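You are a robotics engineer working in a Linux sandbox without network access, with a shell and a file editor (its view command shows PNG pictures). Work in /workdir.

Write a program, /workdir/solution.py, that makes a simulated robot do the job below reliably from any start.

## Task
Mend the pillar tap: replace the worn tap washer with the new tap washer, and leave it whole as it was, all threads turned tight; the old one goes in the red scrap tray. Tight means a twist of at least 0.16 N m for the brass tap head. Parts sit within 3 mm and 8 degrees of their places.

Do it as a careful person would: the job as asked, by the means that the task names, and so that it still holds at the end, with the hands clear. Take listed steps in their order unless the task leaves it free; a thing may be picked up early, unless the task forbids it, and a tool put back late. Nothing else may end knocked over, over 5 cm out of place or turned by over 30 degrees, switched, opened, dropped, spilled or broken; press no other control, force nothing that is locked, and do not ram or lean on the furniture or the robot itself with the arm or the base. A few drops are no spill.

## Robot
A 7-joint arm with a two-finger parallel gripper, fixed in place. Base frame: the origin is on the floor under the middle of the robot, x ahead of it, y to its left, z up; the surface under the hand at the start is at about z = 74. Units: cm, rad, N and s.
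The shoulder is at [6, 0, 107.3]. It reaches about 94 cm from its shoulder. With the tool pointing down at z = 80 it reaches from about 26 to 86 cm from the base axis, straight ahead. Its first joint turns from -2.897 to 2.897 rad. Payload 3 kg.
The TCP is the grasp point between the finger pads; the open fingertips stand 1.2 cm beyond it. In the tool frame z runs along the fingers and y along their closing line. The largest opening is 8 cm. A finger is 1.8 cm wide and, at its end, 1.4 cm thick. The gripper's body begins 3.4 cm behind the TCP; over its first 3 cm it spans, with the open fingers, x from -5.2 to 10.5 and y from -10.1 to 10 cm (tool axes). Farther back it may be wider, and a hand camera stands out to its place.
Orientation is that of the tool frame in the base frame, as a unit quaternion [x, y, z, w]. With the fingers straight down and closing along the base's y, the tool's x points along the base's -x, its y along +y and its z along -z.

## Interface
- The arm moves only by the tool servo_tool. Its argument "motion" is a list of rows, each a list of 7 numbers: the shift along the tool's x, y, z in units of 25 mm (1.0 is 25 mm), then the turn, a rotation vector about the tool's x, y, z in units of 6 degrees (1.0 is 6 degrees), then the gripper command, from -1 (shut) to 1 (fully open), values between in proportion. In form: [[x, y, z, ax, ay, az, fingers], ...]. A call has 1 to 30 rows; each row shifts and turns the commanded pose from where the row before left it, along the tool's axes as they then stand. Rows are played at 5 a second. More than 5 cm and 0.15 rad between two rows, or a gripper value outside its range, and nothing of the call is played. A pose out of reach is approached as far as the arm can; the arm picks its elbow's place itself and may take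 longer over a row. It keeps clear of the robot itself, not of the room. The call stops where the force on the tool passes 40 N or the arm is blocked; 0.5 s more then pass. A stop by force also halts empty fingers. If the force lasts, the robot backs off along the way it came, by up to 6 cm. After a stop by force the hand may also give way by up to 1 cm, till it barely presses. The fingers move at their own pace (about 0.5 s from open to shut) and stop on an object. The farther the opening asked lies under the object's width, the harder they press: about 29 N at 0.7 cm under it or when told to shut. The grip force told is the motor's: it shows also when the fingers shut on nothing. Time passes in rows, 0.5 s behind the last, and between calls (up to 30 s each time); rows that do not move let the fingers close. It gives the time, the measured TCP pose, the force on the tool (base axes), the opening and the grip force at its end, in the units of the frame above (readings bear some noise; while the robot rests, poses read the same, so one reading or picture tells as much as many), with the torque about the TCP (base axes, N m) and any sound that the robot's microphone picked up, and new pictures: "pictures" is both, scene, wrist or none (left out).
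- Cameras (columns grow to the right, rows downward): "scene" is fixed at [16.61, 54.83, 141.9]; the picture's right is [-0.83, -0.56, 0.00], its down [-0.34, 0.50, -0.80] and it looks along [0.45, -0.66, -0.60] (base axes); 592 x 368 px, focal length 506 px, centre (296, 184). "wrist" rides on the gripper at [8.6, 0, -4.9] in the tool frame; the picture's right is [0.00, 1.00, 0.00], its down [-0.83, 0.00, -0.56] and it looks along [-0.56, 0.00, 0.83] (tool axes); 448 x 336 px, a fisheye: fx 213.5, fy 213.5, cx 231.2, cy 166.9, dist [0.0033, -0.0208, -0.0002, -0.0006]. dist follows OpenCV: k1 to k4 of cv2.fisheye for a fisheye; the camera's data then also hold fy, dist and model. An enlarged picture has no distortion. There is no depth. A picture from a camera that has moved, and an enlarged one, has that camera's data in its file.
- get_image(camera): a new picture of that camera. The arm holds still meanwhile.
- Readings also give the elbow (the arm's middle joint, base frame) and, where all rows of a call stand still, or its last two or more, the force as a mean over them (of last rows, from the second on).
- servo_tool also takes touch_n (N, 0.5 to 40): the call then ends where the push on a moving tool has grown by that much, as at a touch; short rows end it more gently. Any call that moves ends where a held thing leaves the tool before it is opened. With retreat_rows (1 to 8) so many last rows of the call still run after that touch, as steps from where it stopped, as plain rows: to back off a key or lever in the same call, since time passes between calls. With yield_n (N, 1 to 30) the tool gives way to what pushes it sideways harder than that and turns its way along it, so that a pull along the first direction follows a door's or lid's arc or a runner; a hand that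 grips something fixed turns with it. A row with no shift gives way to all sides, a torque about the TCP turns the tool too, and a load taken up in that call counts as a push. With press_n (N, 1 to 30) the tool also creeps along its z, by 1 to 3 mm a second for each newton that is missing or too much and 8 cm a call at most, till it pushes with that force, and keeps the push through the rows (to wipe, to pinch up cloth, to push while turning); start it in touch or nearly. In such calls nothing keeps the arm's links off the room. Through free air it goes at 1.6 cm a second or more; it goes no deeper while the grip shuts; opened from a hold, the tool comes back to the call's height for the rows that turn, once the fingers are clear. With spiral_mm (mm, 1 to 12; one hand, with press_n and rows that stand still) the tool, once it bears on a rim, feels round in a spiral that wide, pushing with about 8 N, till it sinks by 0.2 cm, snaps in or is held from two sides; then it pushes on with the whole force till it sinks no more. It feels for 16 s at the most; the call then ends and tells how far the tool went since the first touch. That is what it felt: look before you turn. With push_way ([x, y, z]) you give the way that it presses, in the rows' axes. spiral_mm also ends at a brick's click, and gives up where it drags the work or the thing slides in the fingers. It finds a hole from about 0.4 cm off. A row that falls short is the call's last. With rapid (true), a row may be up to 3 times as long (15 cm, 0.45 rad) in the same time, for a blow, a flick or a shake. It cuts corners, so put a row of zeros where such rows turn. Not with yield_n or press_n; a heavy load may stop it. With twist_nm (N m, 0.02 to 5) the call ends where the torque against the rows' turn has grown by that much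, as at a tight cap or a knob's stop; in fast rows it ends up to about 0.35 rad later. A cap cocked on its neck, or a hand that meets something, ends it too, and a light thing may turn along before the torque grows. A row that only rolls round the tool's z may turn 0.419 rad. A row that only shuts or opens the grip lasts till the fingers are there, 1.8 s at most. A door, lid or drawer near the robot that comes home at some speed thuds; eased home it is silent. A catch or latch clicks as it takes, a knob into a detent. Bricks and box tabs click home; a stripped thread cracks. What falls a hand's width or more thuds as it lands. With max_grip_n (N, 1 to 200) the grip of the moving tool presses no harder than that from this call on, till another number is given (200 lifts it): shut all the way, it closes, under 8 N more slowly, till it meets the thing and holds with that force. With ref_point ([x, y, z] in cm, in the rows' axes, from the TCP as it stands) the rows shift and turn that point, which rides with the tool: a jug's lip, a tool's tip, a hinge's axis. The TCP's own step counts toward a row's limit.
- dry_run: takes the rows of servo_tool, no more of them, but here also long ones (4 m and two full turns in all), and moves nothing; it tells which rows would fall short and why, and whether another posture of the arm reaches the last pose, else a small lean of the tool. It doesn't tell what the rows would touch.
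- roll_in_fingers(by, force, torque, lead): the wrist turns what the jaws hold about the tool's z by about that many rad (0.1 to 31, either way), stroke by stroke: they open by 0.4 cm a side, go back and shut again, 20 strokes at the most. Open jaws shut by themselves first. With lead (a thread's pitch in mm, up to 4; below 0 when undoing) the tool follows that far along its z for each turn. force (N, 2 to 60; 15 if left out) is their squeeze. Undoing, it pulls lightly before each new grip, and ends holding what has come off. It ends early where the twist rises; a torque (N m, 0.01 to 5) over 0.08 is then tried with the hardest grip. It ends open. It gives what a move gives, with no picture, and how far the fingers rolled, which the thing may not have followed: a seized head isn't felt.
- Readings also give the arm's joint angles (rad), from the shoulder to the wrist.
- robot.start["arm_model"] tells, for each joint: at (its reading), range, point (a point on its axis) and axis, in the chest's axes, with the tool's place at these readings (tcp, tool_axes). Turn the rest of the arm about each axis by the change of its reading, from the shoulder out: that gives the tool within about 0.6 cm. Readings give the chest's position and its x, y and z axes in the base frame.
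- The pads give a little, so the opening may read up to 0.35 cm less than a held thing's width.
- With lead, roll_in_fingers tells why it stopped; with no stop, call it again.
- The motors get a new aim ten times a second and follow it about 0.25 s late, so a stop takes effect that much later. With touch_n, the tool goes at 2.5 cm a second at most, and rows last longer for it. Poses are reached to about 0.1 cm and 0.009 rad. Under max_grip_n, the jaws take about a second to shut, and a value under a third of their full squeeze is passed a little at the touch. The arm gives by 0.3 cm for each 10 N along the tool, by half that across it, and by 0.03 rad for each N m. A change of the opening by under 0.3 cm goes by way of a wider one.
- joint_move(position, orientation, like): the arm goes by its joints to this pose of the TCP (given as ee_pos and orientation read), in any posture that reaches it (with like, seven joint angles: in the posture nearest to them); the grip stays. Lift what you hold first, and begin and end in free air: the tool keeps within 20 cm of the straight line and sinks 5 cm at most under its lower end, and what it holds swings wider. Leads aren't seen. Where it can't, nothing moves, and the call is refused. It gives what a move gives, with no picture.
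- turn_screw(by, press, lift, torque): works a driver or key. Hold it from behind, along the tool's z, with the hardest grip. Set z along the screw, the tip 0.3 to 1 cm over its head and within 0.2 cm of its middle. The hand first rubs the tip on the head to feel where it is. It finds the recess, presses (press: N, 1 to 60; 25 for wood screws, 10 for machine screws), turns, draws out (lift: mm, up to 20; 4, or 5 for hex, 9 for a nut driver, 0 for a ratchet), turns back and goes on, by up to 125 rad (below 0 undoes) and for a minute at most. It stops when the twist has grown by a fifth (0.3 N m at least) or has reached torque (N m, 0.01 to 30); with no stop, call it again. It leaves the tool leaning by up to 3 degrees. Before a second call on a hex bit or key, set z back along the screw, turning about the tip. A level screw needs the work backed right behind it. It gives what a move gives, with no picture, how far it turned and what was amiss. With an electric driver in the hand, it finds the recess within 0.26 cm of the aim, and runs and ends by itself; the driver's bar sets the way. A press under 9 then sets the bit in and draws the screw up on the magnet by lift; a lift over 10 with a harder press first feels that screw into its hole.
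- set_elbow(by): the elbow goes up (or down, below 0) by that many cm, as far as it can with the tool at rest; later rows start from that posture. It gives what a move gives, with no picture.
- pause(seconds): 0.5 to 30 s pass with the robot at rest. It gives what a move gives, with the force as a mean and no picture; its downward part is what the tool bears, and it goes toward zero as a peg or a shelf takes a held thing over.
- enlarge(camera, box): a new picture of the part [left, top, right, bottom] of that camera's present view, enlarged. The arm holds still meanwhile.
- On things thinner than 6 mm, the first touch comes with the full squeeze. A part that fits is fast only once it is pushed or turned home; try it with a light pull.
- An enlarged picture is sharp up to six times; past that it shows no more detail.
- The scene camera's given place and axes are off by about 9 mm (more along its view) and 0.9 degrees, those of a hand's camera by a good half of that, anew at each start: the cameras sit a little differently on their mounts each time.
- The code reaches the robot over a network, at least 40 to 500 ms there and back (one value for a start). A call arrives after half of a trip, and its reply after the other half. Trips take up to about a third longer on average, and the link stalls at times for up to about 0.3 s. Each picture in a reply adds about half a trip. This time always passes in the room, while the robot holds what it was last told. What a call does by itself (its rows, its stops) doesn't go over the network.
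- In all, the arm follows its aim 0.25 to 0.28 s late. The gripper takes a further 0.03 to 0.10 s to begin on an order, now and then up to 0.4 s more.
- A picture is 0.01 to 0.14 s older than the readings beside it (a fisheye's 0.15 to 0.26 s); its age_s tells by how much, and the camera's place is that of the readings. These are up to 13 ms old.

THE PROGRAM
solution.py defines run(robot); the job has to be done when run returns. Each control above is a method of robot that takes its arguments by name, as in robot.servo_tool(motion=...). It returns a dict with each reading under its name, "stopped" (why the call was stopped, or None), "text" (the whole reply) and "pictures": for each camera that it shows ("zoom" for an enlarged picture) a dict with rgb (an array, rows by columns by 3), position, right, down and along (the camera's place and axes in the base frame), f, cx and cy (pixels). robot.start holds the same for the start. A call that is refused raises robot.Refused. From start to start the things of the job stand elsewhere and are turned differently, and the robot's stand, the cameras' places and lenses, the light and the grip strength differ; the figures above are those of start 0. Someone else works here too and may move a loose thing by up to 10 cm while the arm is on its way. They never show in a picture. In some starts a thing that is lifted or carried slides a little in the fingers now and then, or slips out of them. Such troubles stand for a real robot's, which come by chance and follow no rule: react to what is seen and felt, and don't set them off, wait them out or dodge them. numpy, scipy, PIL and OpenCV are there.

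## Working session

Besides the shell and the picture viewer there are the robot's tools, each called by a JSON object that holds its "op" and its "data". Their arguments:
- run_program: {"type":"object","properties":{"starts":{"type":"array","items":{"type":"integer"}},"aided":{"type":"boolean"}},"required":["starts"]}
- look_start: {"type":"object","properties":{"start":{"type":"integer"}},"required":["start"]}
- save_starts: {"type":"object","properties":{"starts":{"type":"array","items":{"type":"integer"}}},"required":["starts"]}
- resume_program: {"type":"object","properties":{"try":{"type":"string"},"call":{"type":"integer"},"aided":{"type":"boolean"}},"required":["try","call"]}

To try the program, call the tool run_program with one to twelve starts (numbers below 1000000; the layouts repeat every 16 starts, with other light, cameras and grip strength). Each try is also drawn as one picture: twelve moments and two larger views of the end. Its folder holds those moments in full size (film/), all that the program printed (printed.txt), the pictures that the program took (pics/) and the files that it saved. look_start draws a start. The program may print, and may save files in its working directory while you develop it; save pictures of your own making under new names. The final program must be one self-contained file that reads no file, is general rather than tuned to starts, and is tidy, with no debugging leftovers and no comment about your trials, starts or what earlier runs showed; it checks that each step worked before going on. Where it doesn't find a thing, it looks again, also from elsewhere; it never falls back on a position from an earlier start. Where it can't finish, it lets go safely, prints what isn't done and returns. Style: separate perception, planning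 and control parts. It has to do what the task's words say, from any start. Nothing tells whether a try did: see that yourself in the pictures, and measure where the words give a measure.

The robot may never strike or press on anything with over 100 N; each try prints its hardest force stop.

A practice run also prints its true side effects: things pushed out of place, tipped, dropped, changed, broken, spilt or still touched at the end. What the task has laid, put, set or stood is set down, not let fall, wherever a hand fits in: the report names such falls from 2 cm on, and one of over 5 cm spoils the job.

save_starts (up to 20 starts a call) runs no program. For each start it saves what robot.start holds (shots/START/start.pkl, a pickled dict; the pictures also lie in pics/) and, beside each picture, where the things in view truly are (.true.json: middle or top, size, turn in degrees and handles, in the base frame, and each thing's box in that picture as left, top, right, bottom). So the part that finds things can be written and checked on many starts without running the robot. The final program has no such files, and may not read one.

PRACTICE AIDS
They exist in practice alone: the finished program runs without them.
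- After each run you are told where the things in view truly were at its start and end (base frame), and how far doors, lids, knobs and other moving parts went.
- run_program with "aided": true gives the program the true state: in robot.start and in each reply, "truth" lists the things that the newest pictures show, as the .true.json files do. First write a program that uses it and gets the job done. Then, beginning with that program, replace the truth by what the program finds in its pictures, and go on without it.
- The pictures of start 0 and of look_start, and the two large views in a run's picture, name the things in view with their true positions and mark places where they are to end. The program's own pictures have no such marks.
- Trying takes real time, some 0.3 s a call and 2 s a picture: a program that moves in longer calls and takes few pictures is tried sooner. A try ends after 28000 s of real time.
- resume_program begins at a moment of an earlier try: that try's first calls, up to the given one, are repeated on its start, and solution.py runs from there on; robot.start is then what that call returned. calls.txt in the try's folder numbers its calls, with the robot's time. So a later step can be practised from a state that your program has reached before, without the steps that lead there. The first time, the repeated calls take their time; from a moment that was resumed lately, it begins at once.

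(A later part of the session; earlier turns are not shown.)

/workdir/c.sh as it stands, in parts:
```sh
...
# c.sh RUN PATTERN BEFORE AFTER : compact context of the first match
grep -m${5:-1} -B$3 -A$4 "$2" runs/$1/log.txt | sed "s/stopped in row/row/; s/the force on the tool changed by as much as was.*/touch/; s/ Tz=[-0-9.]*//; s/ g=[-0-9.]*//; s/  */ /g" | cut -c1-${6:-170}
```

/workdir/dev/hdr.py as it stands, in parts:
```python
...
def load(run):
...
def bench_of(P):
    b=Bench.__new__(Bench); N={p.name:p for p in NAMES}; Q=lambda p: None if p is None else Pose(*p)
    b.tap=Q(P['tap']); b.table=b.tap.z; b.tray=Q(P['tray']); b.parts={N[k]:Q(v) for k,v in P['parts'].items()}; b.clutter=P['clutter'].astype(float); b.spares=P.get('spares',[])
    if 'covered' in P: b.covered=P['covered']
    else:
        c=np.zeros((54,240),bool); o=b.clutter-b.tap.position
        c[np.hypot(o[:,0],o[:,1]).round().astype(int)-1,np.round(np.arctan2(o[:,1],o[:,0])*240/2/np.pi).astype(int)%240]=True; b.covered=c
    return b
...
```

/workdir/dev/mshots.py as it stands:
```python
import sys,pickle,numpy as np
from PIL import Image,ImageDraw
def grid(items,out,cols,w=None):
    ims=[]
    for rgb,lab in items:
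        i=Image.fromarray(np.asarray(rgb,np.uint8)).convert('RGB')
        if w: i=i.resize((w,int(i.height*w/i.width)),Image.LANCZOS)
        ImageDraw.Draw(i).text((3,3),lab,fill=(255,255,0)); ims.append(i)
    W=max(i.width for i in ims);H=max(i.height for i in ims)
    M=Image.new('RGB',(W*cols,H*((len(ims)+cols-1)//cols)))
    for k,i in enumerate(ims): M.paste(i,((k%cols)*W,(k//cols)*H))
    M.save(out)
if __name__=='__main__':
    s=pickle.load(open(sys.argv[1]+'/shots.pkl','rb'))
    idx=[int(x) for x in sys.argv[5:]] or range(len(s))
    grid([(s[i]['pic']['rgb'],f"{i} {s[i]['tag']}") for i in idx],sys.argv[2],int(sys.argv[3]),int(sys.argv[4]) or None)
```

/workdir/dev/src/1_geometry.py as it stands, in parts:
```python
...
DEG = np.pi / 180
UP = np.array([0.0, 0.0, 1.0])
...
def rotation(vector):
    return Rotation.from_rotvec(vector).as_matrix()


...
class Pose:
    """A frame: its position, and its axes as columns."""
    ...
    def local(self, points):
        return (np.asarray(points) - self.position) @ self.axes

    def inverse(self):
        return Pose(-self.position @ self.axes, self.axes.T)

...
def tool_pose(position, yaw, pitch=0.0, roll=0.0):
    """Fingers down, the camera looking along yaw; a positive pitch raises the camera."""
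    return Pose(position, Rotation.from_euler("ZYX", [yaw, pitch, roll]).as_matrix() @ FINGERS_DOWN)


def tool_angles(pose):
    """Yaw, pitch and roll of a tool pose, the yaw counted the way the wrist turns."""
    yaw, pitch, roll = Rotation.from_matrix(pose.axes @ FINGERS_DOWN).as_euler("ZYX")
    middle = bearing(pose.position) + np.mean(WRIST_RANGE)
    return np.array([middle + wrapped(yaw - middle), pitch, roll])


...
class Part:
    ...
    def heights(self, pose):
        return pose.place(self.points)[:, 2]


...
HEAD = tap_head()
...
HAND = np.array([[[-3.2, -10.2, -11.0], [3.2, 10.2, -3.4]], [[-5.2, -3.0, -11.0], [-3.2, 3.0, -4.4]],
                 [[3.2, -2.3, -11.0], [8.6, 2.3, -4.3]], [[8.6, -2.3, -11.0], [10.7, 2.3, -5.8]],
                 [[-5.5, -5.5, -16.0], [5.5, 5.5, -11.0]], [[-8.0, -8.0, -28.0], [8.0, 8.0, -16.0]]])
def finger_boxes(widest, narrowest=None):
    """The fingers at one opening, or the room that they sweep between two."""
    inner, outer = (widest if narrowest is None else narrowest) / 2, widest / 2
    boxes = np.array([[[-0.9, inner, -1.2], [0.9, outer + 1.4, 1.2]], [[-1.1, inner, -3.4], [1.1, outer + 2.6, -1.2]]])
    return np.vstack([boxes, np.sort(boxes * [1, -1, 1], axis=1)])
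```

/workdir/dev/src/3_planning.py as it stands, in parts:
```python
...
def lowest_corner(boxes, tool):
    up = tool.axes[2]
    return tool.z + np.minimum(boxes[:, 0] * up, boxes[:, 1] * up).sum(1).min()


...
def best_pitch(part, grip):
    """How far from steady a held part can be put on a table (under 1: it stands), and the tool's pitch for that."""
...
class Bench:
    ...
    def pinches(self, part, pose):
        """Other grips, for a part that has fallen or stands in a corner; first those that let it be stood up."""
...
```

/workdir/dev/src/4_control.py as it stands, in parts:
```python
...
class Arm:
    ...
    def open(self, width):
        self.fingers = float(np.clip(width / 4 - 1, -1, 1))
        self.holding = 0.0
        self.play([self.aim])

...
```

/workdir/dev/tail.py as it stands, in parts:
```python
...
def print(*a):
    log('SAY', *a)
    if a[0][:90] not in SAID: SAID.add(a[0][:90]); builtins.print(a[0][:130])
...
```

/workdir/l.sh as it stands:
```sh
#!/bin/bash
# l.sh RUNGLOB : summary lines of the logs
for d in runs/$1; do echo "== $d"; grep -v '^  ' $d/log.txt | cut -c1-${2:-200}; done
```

```bash
cd /workdir; bash l.sh '026*'
```

```text
== runs/026_start1
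STEP take the head out POINT call=160 t=216.9
ESTs tap head at call 171 [75.13 31.86 76.  ] err=[ 0.1  -0.02 -0.12] tilt=103.4/103 dyaw=15.4 match=0.96 3.0s
STEP put the worn washer in the scrap tray POINT call=171 t=231.5
ESTt worn washer at call 178 [66.77 14.06 81.22] err=[ 0.08 -0.04  0.02] tilt=0.0/0 dyaw=-3.5 match=0.94 0.3s
GRIP worn washer at call 197 shift=[-0.   -0.01  0.27] swing=[ 0. -0. -0.] new err=[ 0.07  0.   -0.02] tilt=0.1/0 dyaw=0.7 old err=[0.07 0.01 0.25] tilt=0.1/0 dyaw=0.7 match=0.93 0.2s
ESTt worn washer at call 212 [61.83 -5.18 74.44] err=[0.03 0.02 0.04] tilt=0.1/0 dyaw=1.4 match=0.89 0.2s
STEP put the new washer in POINT call=212 t=291.9
ESTt new washer at call 218 None  match=0.79 0.3s
ESTs new washer at call 218 [62.9  23.48 74.03] err=[ 0.09 -0.02  0.03] tilt=0.2/0 dyaw=5.9 match=0.79 2.8s
GRIP new washer at call 238 shift=[-0.   -0.   -0.04] swing=[ 0. -0.  0.] new err=[-0.04 -0.05  0.08] tilt=0.1/0 dyaw=5.6 old err=[-0.04 -0.05  0.04] tilt=0.1/0 dyaw=5.6 match=0.90 0.2s
ESTt new washer at call 250 [66.93 13.99 81.23] err=[ 0.03 -0.01  0.03] tilt=0.1/0 dyaw=6.8 match=0.96 0.2s
STEP screw the head in tight POINT call=250 t=352.5
ESTt tap head at call 259 [75.11 31.85 76.02] err=[ 0.08 -0.03 -0.08] tilt=103.1/103 dyaw=16.2 match=0.96 0.3s
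ESTt new washer at call 267 [66.91 13.99 81.24] err=[ 0.01 -0.01  0.04] tilt=0.0/0 dyaw=4.7 match=0.97 0.2s
PINCH tap head at [-0.46 -0.26  3.93] angles [98.97 30.    0.  ] then [ 2. 30.]
SAY While trying to screw the head in tight: the part slipped out of the fingers
STEP screw the head in tight POINT call=288 t=405.4
ESTs tap head at call 299 [66.35 32.04 76.05] err=[ 0.01 -0.06 -0.07] tilt=103.4/103 dyaw=-22.1 match=0.95 3.9s
ESTt new washer at call 306 [66.93 13.98 81.19] err=[ 0.03 -0.02 -0.01] tilt=0.0/0 dyaw=6.5 match=0.96 0.3s
PINCH tap head at [-0.22 -0.12  3.99] angles [-49.66   0.     0.  ] then [2.01 0.  ]
GRIP tap head at call 329 shift=[ 0.   -0.   -0.05] swing=[-0.  0. -0.] new err=[-0.02  0.08 -0.08] tilt=103.4/104 dyaw=-21.9 old err=[-0.03  0.08 -0.12] tilt=103.4/104 dyaw=-21.9 match=0.94 0.4s
ESTs tap head at call 345 [69.46 29.01 76.03] err=[ 0.04 -0.02 -0.1 ] tilt=103.6/103 dyaw=19.5 match=0.94 3.8s
PINCH tap head at [-0.23  0.16  3.98] angles [99.99  0.    0.  ] then [2.01 0.  ]
GRIP tap head at call 367 shift=[-0.   -0.   -0.01] swing=[-0. -0. -0.] new err=[ 0.01  0.05 -0.01] tilt=103.6/103 dyaw=19.7 old err=[ 0.    0.05 -0.02] tilt=103.6/103 dyaw=19.7 match=0.94 0.3s
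ESTs tap head at call 383 [69.52 29.01 76.02] err=[-0.    0.08 -0.1 ] tilt=103.6/103 dyaw=19.4 match=0.94 3.7s
PINCH tap head at [-0.23  0.16  3.98] angles [99.92  0.    0.  ] then [2.01 0.  ]
GRIP tap head at call 407 shift=[-0.   -0.   -0.06] swing=[-0. -0. -0.] new err=[-0.    0.03 -0.03] tilt=103.4/104 dyaw=19.1 old err=[-0.01  0.03 -0.09] tilt=103.4/104 dyaw=19.1 match=0.97 0.3s
ESTs tap head at call 423 [69.36 28.99 76.15] err=[ 0.06  0.04 -0.11] tilt=106.1/103 dyaw=21.6 match=0.95 3.2s
PINCH tap head at [-0.27  0.18  3.96] angles [97.66  0.    0.  ] then [ 2.01 -2.5 ]
GRIP tap head at call 447 shift=[-0. -0.  0.] swing=[-0. -0. -0.] new err=[ 0.01  0.   -0.15] tilt=103.6/101 dyaw=17.8 old err=[ 0.01  0.   -0.15] tilt=103.6/101 dyaw=17.8 match=0.95 0.5s
ESTs tap head at call 463 [69.35 29.03 76.13] err=[ 0.01 -0.02 -0.11] tilt=105.7/103 dyaw=20.9 match=0.95 2.7s
PINCH tap head at [-0.26  0.17  3.96] angles [98.53  0.    0.  ] then [ 2.  -2.5]
GRIP tap head at call 485 shift=[ 0.01 -0.    0.18] swing=[-0. -0. -0.] new err=[ 0.03  0.03 -0.19] tilt=103.6/98 dyaw=17.1 old err=[ 0.03  0.03 -0.01] tilt=103.6/98 dyaw=17.1 match=0.95 0.3s
ESTs tap head at call 501 [69.4  29.2  76.01] err=[ 0.07  0.07 -0.12] tilt=103.7/103 dyaw=22.0 match=0.94 3.2s
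PINCH tap head at [-0.54  0.32  4.2 ] angles [100.12  50.     0.  ] then [  0.58 -45.  ]
GRIP tap head at call 522 shift=[ 0.16 -0.    0.16] swing=[ 0.  0. -0.] new err=[ 0.16 -0.03 -0.03] tilt=8.8/8 dyaw=1.6 old err=[ 0.16 -0.03  0.19] tilt=8.8/8 dyaw=1.6 match=0.91 1.0s
ESTs tap head at call 539 [68.4  34.22 73.95] err=[ 0.09 -0.   -0.05] tilt=0.4/0 dyaw=1.3 match=0.97 1.9s
SAY While trying to screw the head in tight: the part slipped out of the fingers
STEP screw the head in tight POINT call=554 t=766.2
ESTs tap head at call 564 [68.55 34.24 73.99] err=[ 0.04  0.02 -0.01] tilt=0.4/0 dyaw=2.0 match=0.97 1.9s
ESTt new washer at call 571 [66.91 13.99 81.21] err=[ 0.01 -0.01  0.01] tilt=0.1/0 dyaw=6.0 match=0.95 0.2s
SAY While trying to screw the head in tight: the part slipped out of the fingers
STEP screw the head in tight POINT call=588 t=813.5
ESTs tap head at call 599 [75.37 29.24 75.99] err=[ 0.16  0.04 -0.15] tilt=103.8/103 dyaw=-2.3 match=0.96 3.1s
ESTt new washer at call 606 [66.92 13.99 81.21] err=[ 0.02 -0.01  0.01] tilt=0.0/0 dyaw=5.9 match=0.98 0.2s
SAY While trying to screw the head in tight: the hand doesn't fit round the tap head
STEP screw the head in tight POINT call=606 t=842.0
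ESTt tap head at call 615 [75.32 29.19 76.15] err=[ 0.08  0.02 -0.06] tilt=105.0/103 dyaw=3.7 match=0.94 0.6s
ESTt new washer at call 622 [66.91 13.99 81.21] err=[ 0.01 -0.01  0.01] tilt=0.0/0 dyaw=6.1 match=0.95 0.2s
SAY While trying to screw the head in tight: the hand doesn't fit round the tap head
STEP screw the head in tight POINT call=622 t=867.4
ESTt tap head at call 629 [75.34 29.22 76.02] err=[ 0.13  0.03 -0.1 ] tilt=103.4/103 dyaw=-0.8 match=0.96 0.5s
ESTt new washer at call 636 [66.92 14.   81.22] err=[ 0.02 -0.    0.02] tilt=0.0/0 dyaw=4.4 match=0.96 0.3s
SAY While trying to screw the head in tight: the hand doesn't fit round the tap head
STEP screw the head in tight POINT call=636 t=887.9
ESTt tap head at call 645 [75.33 29.19 76.11] err=[ 0.1   0.01 -0.08] tilt=104.8/103 dyaw=3.9 match=0.93 0.4s
ESTt new washer at call 652 [66.92 13.99 81.21] err=[ 0.02 -0.01  0.01] tilt=0.0/0 dyaw=5.0 match=0.98 0.2s
SAY While trying to screw the head in tight: the hand doesn't fit round the tap head
STEP screw the head in tight POINT call=652 t=912.8
ESTt tap head at call 659 [75.34 29.23 76.03] err=[ 0.12  0.04 -0.09] tilt=103.5/103 dyaw=-1.4 match=0.96 0.4s
ESTt new washer at call 666 [66.9  13.99 81.22] err=[-0.   -0.01  0.02] tilt=0.0/0 dyaw=5.7 match=0.98 0.2s
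SAY While trying to screw the head in tight: the hand doesn't fit round the tap head
STEP screw the head in tight POINT call=666 t=932.2
SAY Not done: screw the head in tight; push the handle on; see that the worn washer is still in the tray
```

```bash
cd /workdir && grep -B9 -A2 slipped runs/026_start1/log.txt | sed "s/stopped in row/row/; s/the force on the tool changed by as much as was.*/touch/; s/  */ /g" | cut -c1-170; echo; grep -B14 -A1 slipped runs/021_start1/log.txt | sed "s/  */ /g" | cut -c1-170 | head -18
```

```text
 278 n=1 p=[75.7 27.88 79.93] a=[99.4 30.1 0.3] F=[-0.4, -0.3, -1.6] Tz=0.0 w=3.58 g=0.1 
 279 n=11 {'touch_n': 5} p=[75.7 27.96 75.72] a=[99.4 30.1 0.2] F=[0.4, -0.5, -0.1] Tz=0.02 w=3.58 g=0.1 
 280 n=1 p=[75.7 27.96 75.69] a=[99.4 30.1 0.3] F=[0.1, 0.3, -0.8] Tz=0.0 w=3.58 g=0.0 
 still 0.97
 283 n=3 {'max_grip_n': 60} p=[75.7 27.97 75.7 ] a=[99.4 30.1 0.3] F=[-0.4, 0.0, 0.9] Tz=0.0 w=2.11 g=37.3 
 284 n=2 p=[75.64 27.9 77.16] a=[99.4 30.2 0.3] F=[1.2, 0.6, -1.5] Tz=0.0 w=2.11 g=37.9 
 285 dry every row is in reach
 286 n=3 p=[75.66 27.96 82.79] a=[99.4 30.2 0.3] F=[-0.1, 0.5, -2.2] Tz=-0.01 w=2.11 g=37.0 
 287 n=3 p=[69.09 31.13 82.83] a=[115.2 30.4 -0.1] F=[-0.6, -0.4, -0.2] Tz=-0.01 w=2.21 g=0.1 
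SAY While trying to screw the head in tight: the part slipped out of the fingers
STEP screw the head in tight POINT call=288 t=405.4
 289 n=2 p=[69.13 31.12 82.81] a=[115. 30.3 -0.1] F=[1.0, 0.7, 0.2] Tz=-0.01 w=0.0 g=28.7 row 1: the held thing left the tool; the commanded pose is 
--
 still 0.99
 546 n=3 p=[68.39 34.14 82.13] a=[56.8 0. 0. ] F=[-0.1, 0.1, -0.4] Tz=0.03 w=4.41 g=0.1 
 547 n=13 {'touch_n': 5} p=[68.38 34.19 77.07] a=[56.8 0. 0. ] F=[0.3, 0.0, -0.1] Tz=0.0 w=4.41 g=0.1 
 548 n=1 p=[68.36 34.18 77.04] a=[56.8 0. 0. ] F=[0.0, -0.4, -0.6] Tz=0.02 w=4.41 g=0.1 
 549 n=1 p=[68.42 34.22 77.13] a=[57.4 0. 0. ] F=[1.3, 0.6, -0.5] Tz=-0.01 w=4.41 g=0.2 
 still 0.99
 552 n=3 {'max_grip_n': 60} p=[68.41 34.2 77.1 ] a=[57.4 -0.2 0. ] F=[-0.5, -0.1, 0.3] Tz=-0.01 w=2.98 g=36.9 
 553 n=2 p=[68.38 34.21 78.58] a=[57.4 0. 0. ] F=[0.2, -0.2, -2.7] Tz=-0.02 w=2.98 g=36.3 
 554 n=5 p=[68.43 34.24 90.43] a=[57.4 0.1 -0.1] F=[0.3, -0.1, -0.4] Tz=-0.02 w=0.01 g=29.2 row 5: the held thing left the tool; the commanded pose is 
SAY While trying to screw the head in tight: the part slipped out of the fingers
STEP screw the head in tight POINT call=554 t=766.2
 555 n=13 p=[66.71 35.3 90.39] a=[-33.7 0.1 0.2] F=[0.5, -0.2, -1.1] Tz=0.01 w=0.01 g=28.6 
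--
 579 n=13 {'touch_n': 5} p=[68.59 34.2 77.12] a=[59.1 -0.1 0.2] F=[0.3, 0.4, 0.0] Tz=0.0 w=4.38 g=0.1 
 580 n=1 p=[68.57 34.19 77.08] a=[59. -0.1 0.2] F=[0.2, 0.8, -0.8] Tz=-0.03 w=4.38 g=0.0 
 581 n=1 p=[68.49 34.3 77.19] a=[59. 0. -0.3] F=[-0.6, 0.1, 0.4] Tz=-0.01 w=4.38 g=0.0 
 582 n=1 p=[68.56 34.18 77.15] a=[59. 0. -0.3] F=[-0.5, -0.2, 0.3] Tz=-0.01 w=4.38 g=0.1 
 still 0.99
 585 n=3 {'max_grip_n': 60} p=[68.56 34.15 77.15] a=[59. -0.1 0.1] F=[-1.2, -0.3, -0.1] Tz=-0.01 w=2.98 g=36.5 
 586 n=2 p=[68.53 34.26 78.65] a=[59. -0.1 0.1] F=[-0.3, -0.2, -1.9] Tz=-0.03 w=2.98 g=36.9 
 587 n=5 p=[68.51 34.19 90.28] a=[59. -0.1 0.1] F=[-0.9, -0.2, -2.1] Tz=0.0 w=2.98 g=36.6 
 588 n=9 p=[66.86 14.44 90.26] a=[62. -0.1 -0.2] F=[-0.3, -0.3, 0.2] Tz=0.02 w=0.0 g=27.1 row 9: the held thing left the tool; the commanded pose is heard: thud
SAY While trying to screw the head in tight: the part slipped out of the fingers
STEP screw the head in tight POINT call=588 t=813.5
 589 n=1 p=[66.94 14.48 90.99] a=[62.1 -0.1 -0.2] F=[0.4, -0.1, 1.0] Tz=0.0 w=0.0 g=27.1 

 147 n=16 p=[66.82 14.02 85.65] a=[122.5 -0.2 0.1] F=[-2.2, 1.7, -1.6] Tz=0.01 w=2.98 g=36.6 
 148 n=5 {'touch_n': 4.5} p=[66.82 14.01 85.65] a=[122.4 -0.2 0.1] F=[-1.5, 1.1, -1.2] Tz=0.03 w=2.98 g=36.7 stopped in row 4: the force on the tool changed by as much as
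 149 n=1 p=[66.82 14.02 85.65] a=[122. -0.1 0.2] F=[-4.4, -0.9, 0.0] Tz=0.03 w=2.98 g=37.2 
 150 n=1 p=[66.82 14.01 85.66] a=[122. -0.2 0.1] F=[-0.7, -0.4, -0.8] Tz=-0.01 w=4.78 g=0.0 
 151 n=8 p=[66.9 13.98 85.66] a=[-58.4 -0.3 0.3] F=[-0.6, 0.4, 0.3] Tz=0.05 w=4.78 g=0.1 
 152 n=1 p=[66.93 13.97 85.64] a=[-58.1 -0.3 0.3] F=[0.5, 0.7, -0.9] Tz=0.02 w=4.78 g=0.1 
 153 n=3 {'max_grip_n': 60} p=[66.86 13.92 85.61] a=[-58.2 -0.3 0.2] F=[-1.9, -1.3, 0.5] Tz=0.0 w=2.96 g=37.2 
 154 n=16 p=[66.79 14.07 85.7 ] a=[122.2 -0. 0.2] F=[-5.3, 1.2, -0.7] Tz=-0.02 w=2.96 g=37.1 
 155 n=5 {'touch_n': 4.5} p=[66.93 13.94 86.17] a=[121.7 0.2 0. ] F=[-0.4, 0.0, -2.7] Tz=-0.02 w=2.96 g=36.9 
 156 n=7 p=[66.92 14.03 88.36] a=[121.7 0.2 -0.1] F=[0.4, -0.3, -1.9] Tz=0.0 w=2.13 g=37.0 
 157 n=2 p=[66.93 14.01 89.89] a=[121.7 0.2 -0.1] F=[0.0, -0.1, -2.4] Tz=0.0 w=2.13 g=37.0 
 158 n=2 p=[66.92 14.02 90.36] a=[121.7 0.2 -0.1] F=[0.4, -0.3, -1.6] Tz=-0.03 w=2.13 g=36.9 
 159 n=2 p=[66.89 13.96 91.87] a=[121.7 0.2 -0.1] F=[-0.9, -0.3, -1.9] Tz=-0.03 w=2.13 g=36.9 
 160 n=11 p=[69.03 34.07 91.82] a=[40.9 -0.1 -0.4] F=[-0.2, -0.2, -0.1] Tz=-0.01 w=0.0 g=27.8 heard: thud
SAY While trying to take the head out: the part slipped out of the fingers
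STEP take the head out POINT call=160 t=221.1
```

View /workdir/runs/026_start1/film.png

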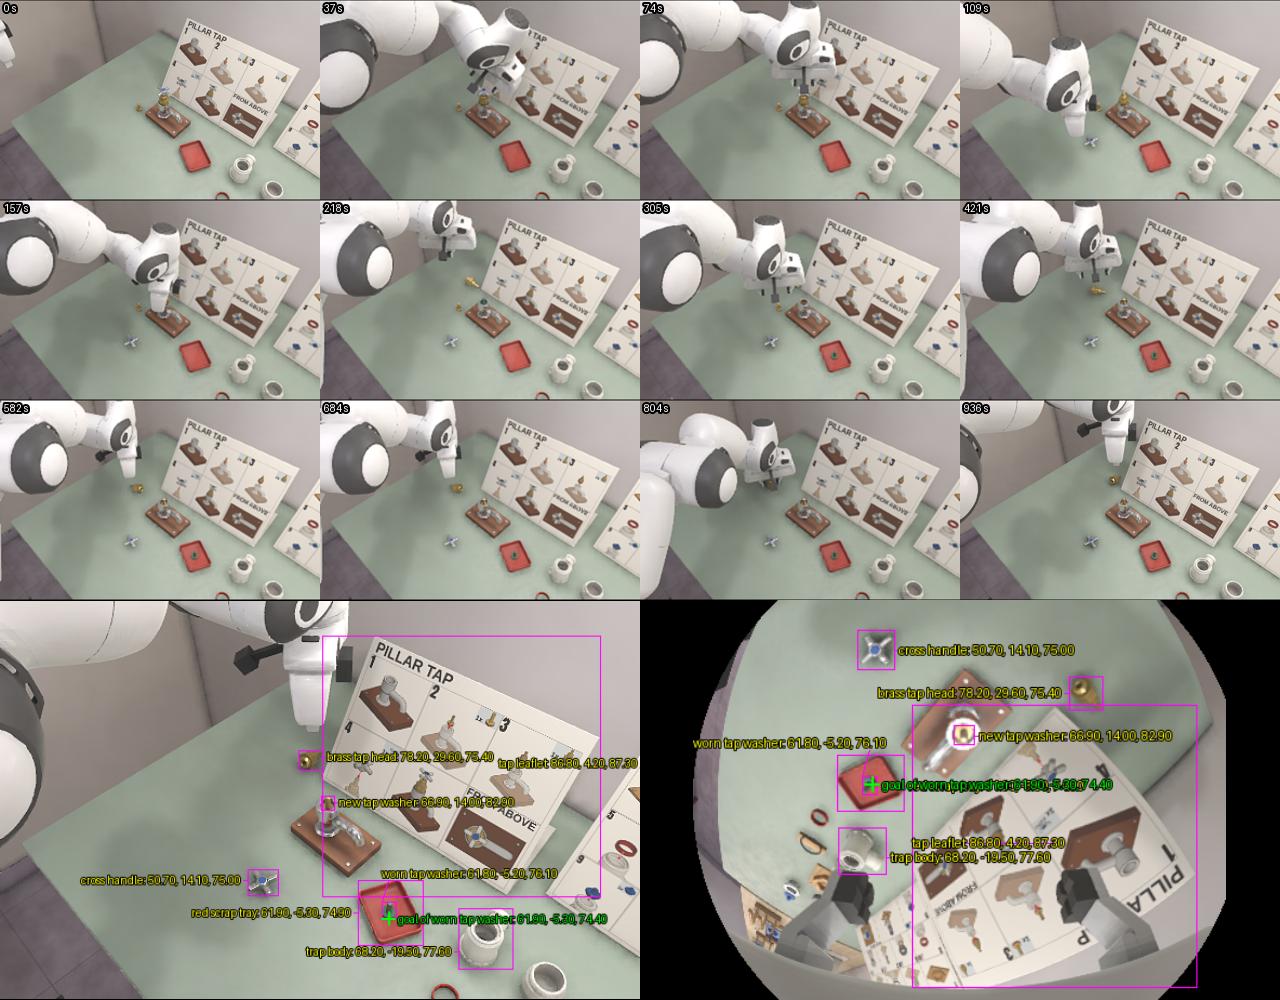

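```bash
cd /workdir && sed -n '/at call 345/,/PINCH/p' runs/026_start1/log.txt | cut -c1-260; sed -n '/at call 501/,/at call 539/p' runs/026_start1/log.txt | sed "s/  */ /g"| cut -c1-200
```

```text
ESTs tap head at call 345 [69.46 29.01 76.03] err=[ 0.04 -0.02 -0.1 ] tilt=103.6/103 dyaw=19.5 match=0.94 3.8s
  346 dry every row is in reach
PINCH tap head at [-0.23  0.16  3.98] angles [99.99  0.    0.  ] then [2.01 0.  ]
ESTs tap head at call 501 [69.4 29.2 76.01] err=[ 0.07 0.07 -0.12] tilt=103.7/103 dyaw=22.0 match=0.94 3.2s
 502 dry every row is in reach
PINCH tap head at [-0.54 0.32 4.2 ] angles [100.12 50. 0. ] then [ 0.58 -45. ]
 503 n=10 p=[68.64 33.48 87.05] a=[100. 50.1 0.1] F=[-1.1, 0.2, 0.5] Tz=-0.01 w=8.0 g=0.0 
 504 n=2 p=[68.63 33.35 81.48] a=[99.9 50.1 0.1] F=[-0.4, 0.3, 0.4] Tz=0.03 w=8.0 g=0.1 
 505 n=1 p=[68.61 33.35 81.45] a=[99.9 50.1 0.2] F=[0.3, 0.0, 0.4] Tz=0.02 w=3.59 g=0.1 
 still 0.96
 508 n=3 p=[68.62 33.4 79.92] a=[99.9 50.1 0.2] F=[0.4, -0.5, -0.1] Tz=0.01 w=3.59 g=0.0 
 509 n=11 {'touch_n': 5} p=[68.64 33.46 75.66] a=[99.9 50.1 0.2] F=[0.2, 0.8, -0.2] Tz=0.0 w=3.59 g=0.1 
 510 n=1 p=[68.64 33.45 75.66] a=[99.9 50.1 0.2] F=[-0.3, -0.8, -1.2] Tz=-0.02 w=3.59 g=0.1 
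 511 n=1 p=[68.64 33.45 75.66] a=[99.9 50.1 0.2] F=[0.1, 0.8, -0.9] Tz=-0.01 w=3.59 g=0.1 
 512 n=1 p=[68.63 33.32 75.67] a=[100.4 50.1 0. ] F=[0.1, 0.2, 0.1] Tz=-0.03 w=3.59 g=0.1 
 still 0.97
 515 n=3 {'max_grip_n': 60} p=[68.58 33.33 75.65] a=[100.1 50.1 -0.3] F=[-0.3, 0.4, -0.5] Tz=-0.02 w=2.13 g=37.5 
 516 n=2 p=[68.67 33.36 77.09] a=[100.2 49.9 -0.3] F=[-0.1, -0.4, -2.2] Tz=0.01 w=2.13 g=36.9 
 517 dry would fall short: row 3, 4 (row 3: the arm is stretched; short by 2.0 cm and 0.524 rad; no clear posture reaches the last pose from here)
 518 dry every row is in reach
 519 n=4 p=[68.66 33.28 85.22] a=[100.2 49.9 -0.3] F=[-0.6, -1.1, -1.9] Tz=-0.01 w=2.13 g=37.2 
 520 n=23 p=[68.48 34.19 85.36] a=[-33.8 -45.1 0.5] F=[-0.2, 0.2, -2.0] Tz=0.04 w=2.08 g=36.8 
GRIP tap head at call 522 shift=[ 0.16 -0. 0.16] swing=[ 0. 0. -0.] new err=[ 0.16 -0.03 -0.03] tilt=8.8/8 dyaw=1.6 old err=[ 0.16 -0.03 0.19] tilt=8.8/8 dyaw=1.6 match=0.91 1.0s
 523 dry would fall short: row 4, 5, 6 (row 4: the arm is stretched; short by 0.2 cm and 0.192 rad; no clear posture reaches the last pose from here)
 524 dry every row is in reach
 526 n=3 p=[68.49 34.23 80.83] a=[-33.6 -45. 0.3] F=[1.1, 0.0, -3.2] Tz=-0.06 w=2.08 g=37.1 
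 527 n=18 {'touch_n': 2.5} p=[68.42 34.24 78.59] a=[-33.6 -45. 0.3] F=[-0.2, -0.9, 0.6] Tz=0.01 w=2.08 g=36.6 stopped in row 14: the force on the tool changed by as much as was ask
 528 n=1 p=[68.43 34.24 78.59] a=[-33.6 -45. 0.3] F=[0.7, 0.4, -0.1] Tz=-0.03 w=3.55 g=0.0 
 529 n=3 p=[68.45 34.24 83.1 ] a=[-33.6 -45. 0.3] F=[1.2, 0.9, -0.3] Tz=-0.04 w=3.55 g=0.1 
 530 n=1 p=[68.5 34.27 87.01] a=[-33.6 -44.9 0.3] F=[0.5, 0.3, -0.6] Tz=0.0 w=3.55 g=0.1 
 531 n=7 p=[67.15 35.16 87.06] a=[-33.8 -0.1 0. ] F=[0.0, 0.2, 0.5] Tz=0.02 w=3.55 g=0.0 
 532 n=1 p=[67.15 35.16 87.06] a=[-33.8 -0.1 0. ] F=[0.3, 0.1, 0.5] Tz=0.01 w=7.98 g=0.1 
 534 n=1 p=[67.21 35.07 87.07] a=[-33.8 -0.1 0. ] F=[-0.9, -0.2, 0.0] Tz=0.03 w=7.98 g=0.1 
 537 n=13 p=[67.85 32.29 87. ] a=[56.1 0. 0. ] F=[0.7, 0.4, -0.2] Tz=-0.05 w=7.98 g=0.1 
ESTs tap head at call 539 [68.4 34.22 73.95] err=[ 0.09 -0. -0.05] tilt=0.4/0 dyaw=1.3 match=0.97 1.9s
```

```bash
cd /workdir && cat > tmp/a.py <<'E'
exec(open('/workdir/dev/hdr.py').read())
S,P=load('026_start1'); b=bench_of(P)
def lying(foot,yaw,tilt=103.6): return Pose(foot, rotation(yaw*DEG*UP)@rotation([0,tilt*DEG,0]))
import time
for z in (75.95,76.03,76.13):
  for yaw in (100,-80):
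    pose=lying([69.46,29.01+(yaw<0)*6,z],yaw); print('z',z,'yaw',yaw,'low',HEAD.heights(pose).min())
    t0=time.time(); G=b.pinches(HEAD,pose); print(time.time()-t0)
    for g in G[:6]: print('  ',pose.local(g.tool.position), tool_angles(g.tool)/DEG, np.array(best_pitch(HEAD,g.tool.inverse()@pose))/[1,DEG], round(lowest_corner(HAND,g.tool)-b.table,2))
print(b.table)
for p in (-36,-34,-30,-25,40,45,50,53,55,60): 
    t=tool_pose([0,0,0],0,p*DEG); print(p,round(lowest_corner(HAND,t),2),round(lowest_corner(finger_boxes(3),t),2))
E
python tmp/a.py
```

```text
z 75.95 yaw 100 low 73.61920131135429
0.18823671340942383
   [-0.61  0.    3.9 ] [100.  50.  -0.] [  0.57 -45.  ] 0.46
   [-0.68 -0.    4.19] [100.  50.  -0.] [  0.57 -45.  ] 0.46
   [-0.35  0.    3.96] [100.   0.   0.] [2.01 0.  ] 4.75
   [-0.42 -0.    4.25] [100.   0.   0.] [2.01 0.  ] 4.75
   [-0.54  0.    3.92] [100.  15.   0.] [ 2.01 15.  ] 4.0
   [-0.61 -0.    4.2 ] [100. -15.  -0.] [  2.01 -15.  ] 3.47
z 75.95 yaw -80 low 73.61920131135429
0.31929707527160645
   [-0.62  0.    3.9 ] [100. -25.  -0.] [ 0.57 70.  ] 1.88
   [-0.61 -0.    4.2 ] [100. -15.   0.] [ 0.91 75.  ] 3.47
   [-0.35  0.    3.96] [100.   0.   0.] [2.01 0.  ] 4.75
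   [-0.42 -0.    4.25] [100.   0.   0.] [2.01 0.  ] 4.75
   [-0.35  0.    3.96] [-80.   0.   0.] [2.01 0.  ] 4.75
   [-0.42 -0.    4.25] [-80.   0.   0.] [2.01 0.  ] 4.75
z 76.03 yaw 100 low 73.69920131135429
0.22211670875549316
   [-0.53  0.    3.92] [100.  50.  -0.] [  0.57 -45.  ] 0.46
   [-0.6  -0.    4.21] [100.  50.  -0.] [  0.57 -45.  ] 0.46
   [-0.28  0.    3.98] [100.   0.   0.] [2.01 0.  ] 4.75
   [-0.35 -0.    4.27] [100.   0.   0.] [2.01 0.  ] 4.75
   [-0.46  0.    3.94] [100.  15.   0.] [ 2.01 15.  ] 4.0
   [-0.53 -0.    4.22] [100. -15.  -0.] [  2.01 -15.  ] 3.47
z 76.03 yaw -80 low 73.69920131135429
0.36693835258483887
   [-0.54  0.    3.92] [100. -25.  -0.] [ 0.57 70.  ] 1.88
   [-0.53 -0.    4.22] [100. -15.   0.] [ 0.91 75.  ] 3.47
   [-0.28  0.    3.98] [100.   0.   0.] [2.01 0.  ] 4.75
   [-0.35 -0.    4.27] [100.   0.   0.] [2.01 0.  ] 4.75
   [-0.28  0.    3.98] [-80.   0.   0.] [2.01 0.  ] 4.75
   [-0.35 -0.    4.27] [-80.   0.   0.] [2.01 0.  ] 4.75
z 76.13 yaw 100 low 73.79920131135428
0.31940793991088867
   [-0.43  0.    3.95] [100.  50.  -0.] [  0.57 -45.  ] 0.46
   [-0.5  -0.    4.23] [100.  50.  -0.] [  0.57 -45.  ] 0.46
   [-0.36 -0.    3.66] [100.  50.  -0.] [  0.74 -42.5 ] 0.46
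   [-0.18  0.    4.01] [100.   0.   0.] [2.01 0.  ] 4.75
   [-0.25 -0.    4.29] [100.   0.   0.] [2.01 0.  ] 4.75
   [-0.37  0.    3.96] [100.  15.   0.] [ 2.01 15.  ] 4.0
z 76.13 yaw -80 low 73.79920131135428
0.3315446376800537
   [-0.44  0.    3.94] [100. -25.  -0.] [ 0.57 70.  ] 1.88
   [-0.43 -0.    4.24] [100. -15.   0.] [ 0.91 75.  ] 3.47
   [-0.37 -0.    3.66] [100. -25.  -0.] [ 0.74 67.5 ] 1.88
   [-0.18  0.    4.01] [100.   0.   0.] [2.01 0.  ] 4.75
   [-0.25 -0.    4.29] [100.   0.   0.] [2.01 0.  ] 4.75
   [-0.18  0.    4.01] [-80.   0.   0.] [2.01 0.  ] 4.75
74.01251447917174
-36 -1.6 -1.5
-34 -1.24 -1.5
-30 -0.58 -1.49
-25 0.26 -1.47
40 0.03 -1.5
45 -0.57 -1.48
50 -1.16 -1.46
53 -1.5 -1.44
55 -1.74 -1.43
60 -2.3 -1.38
```

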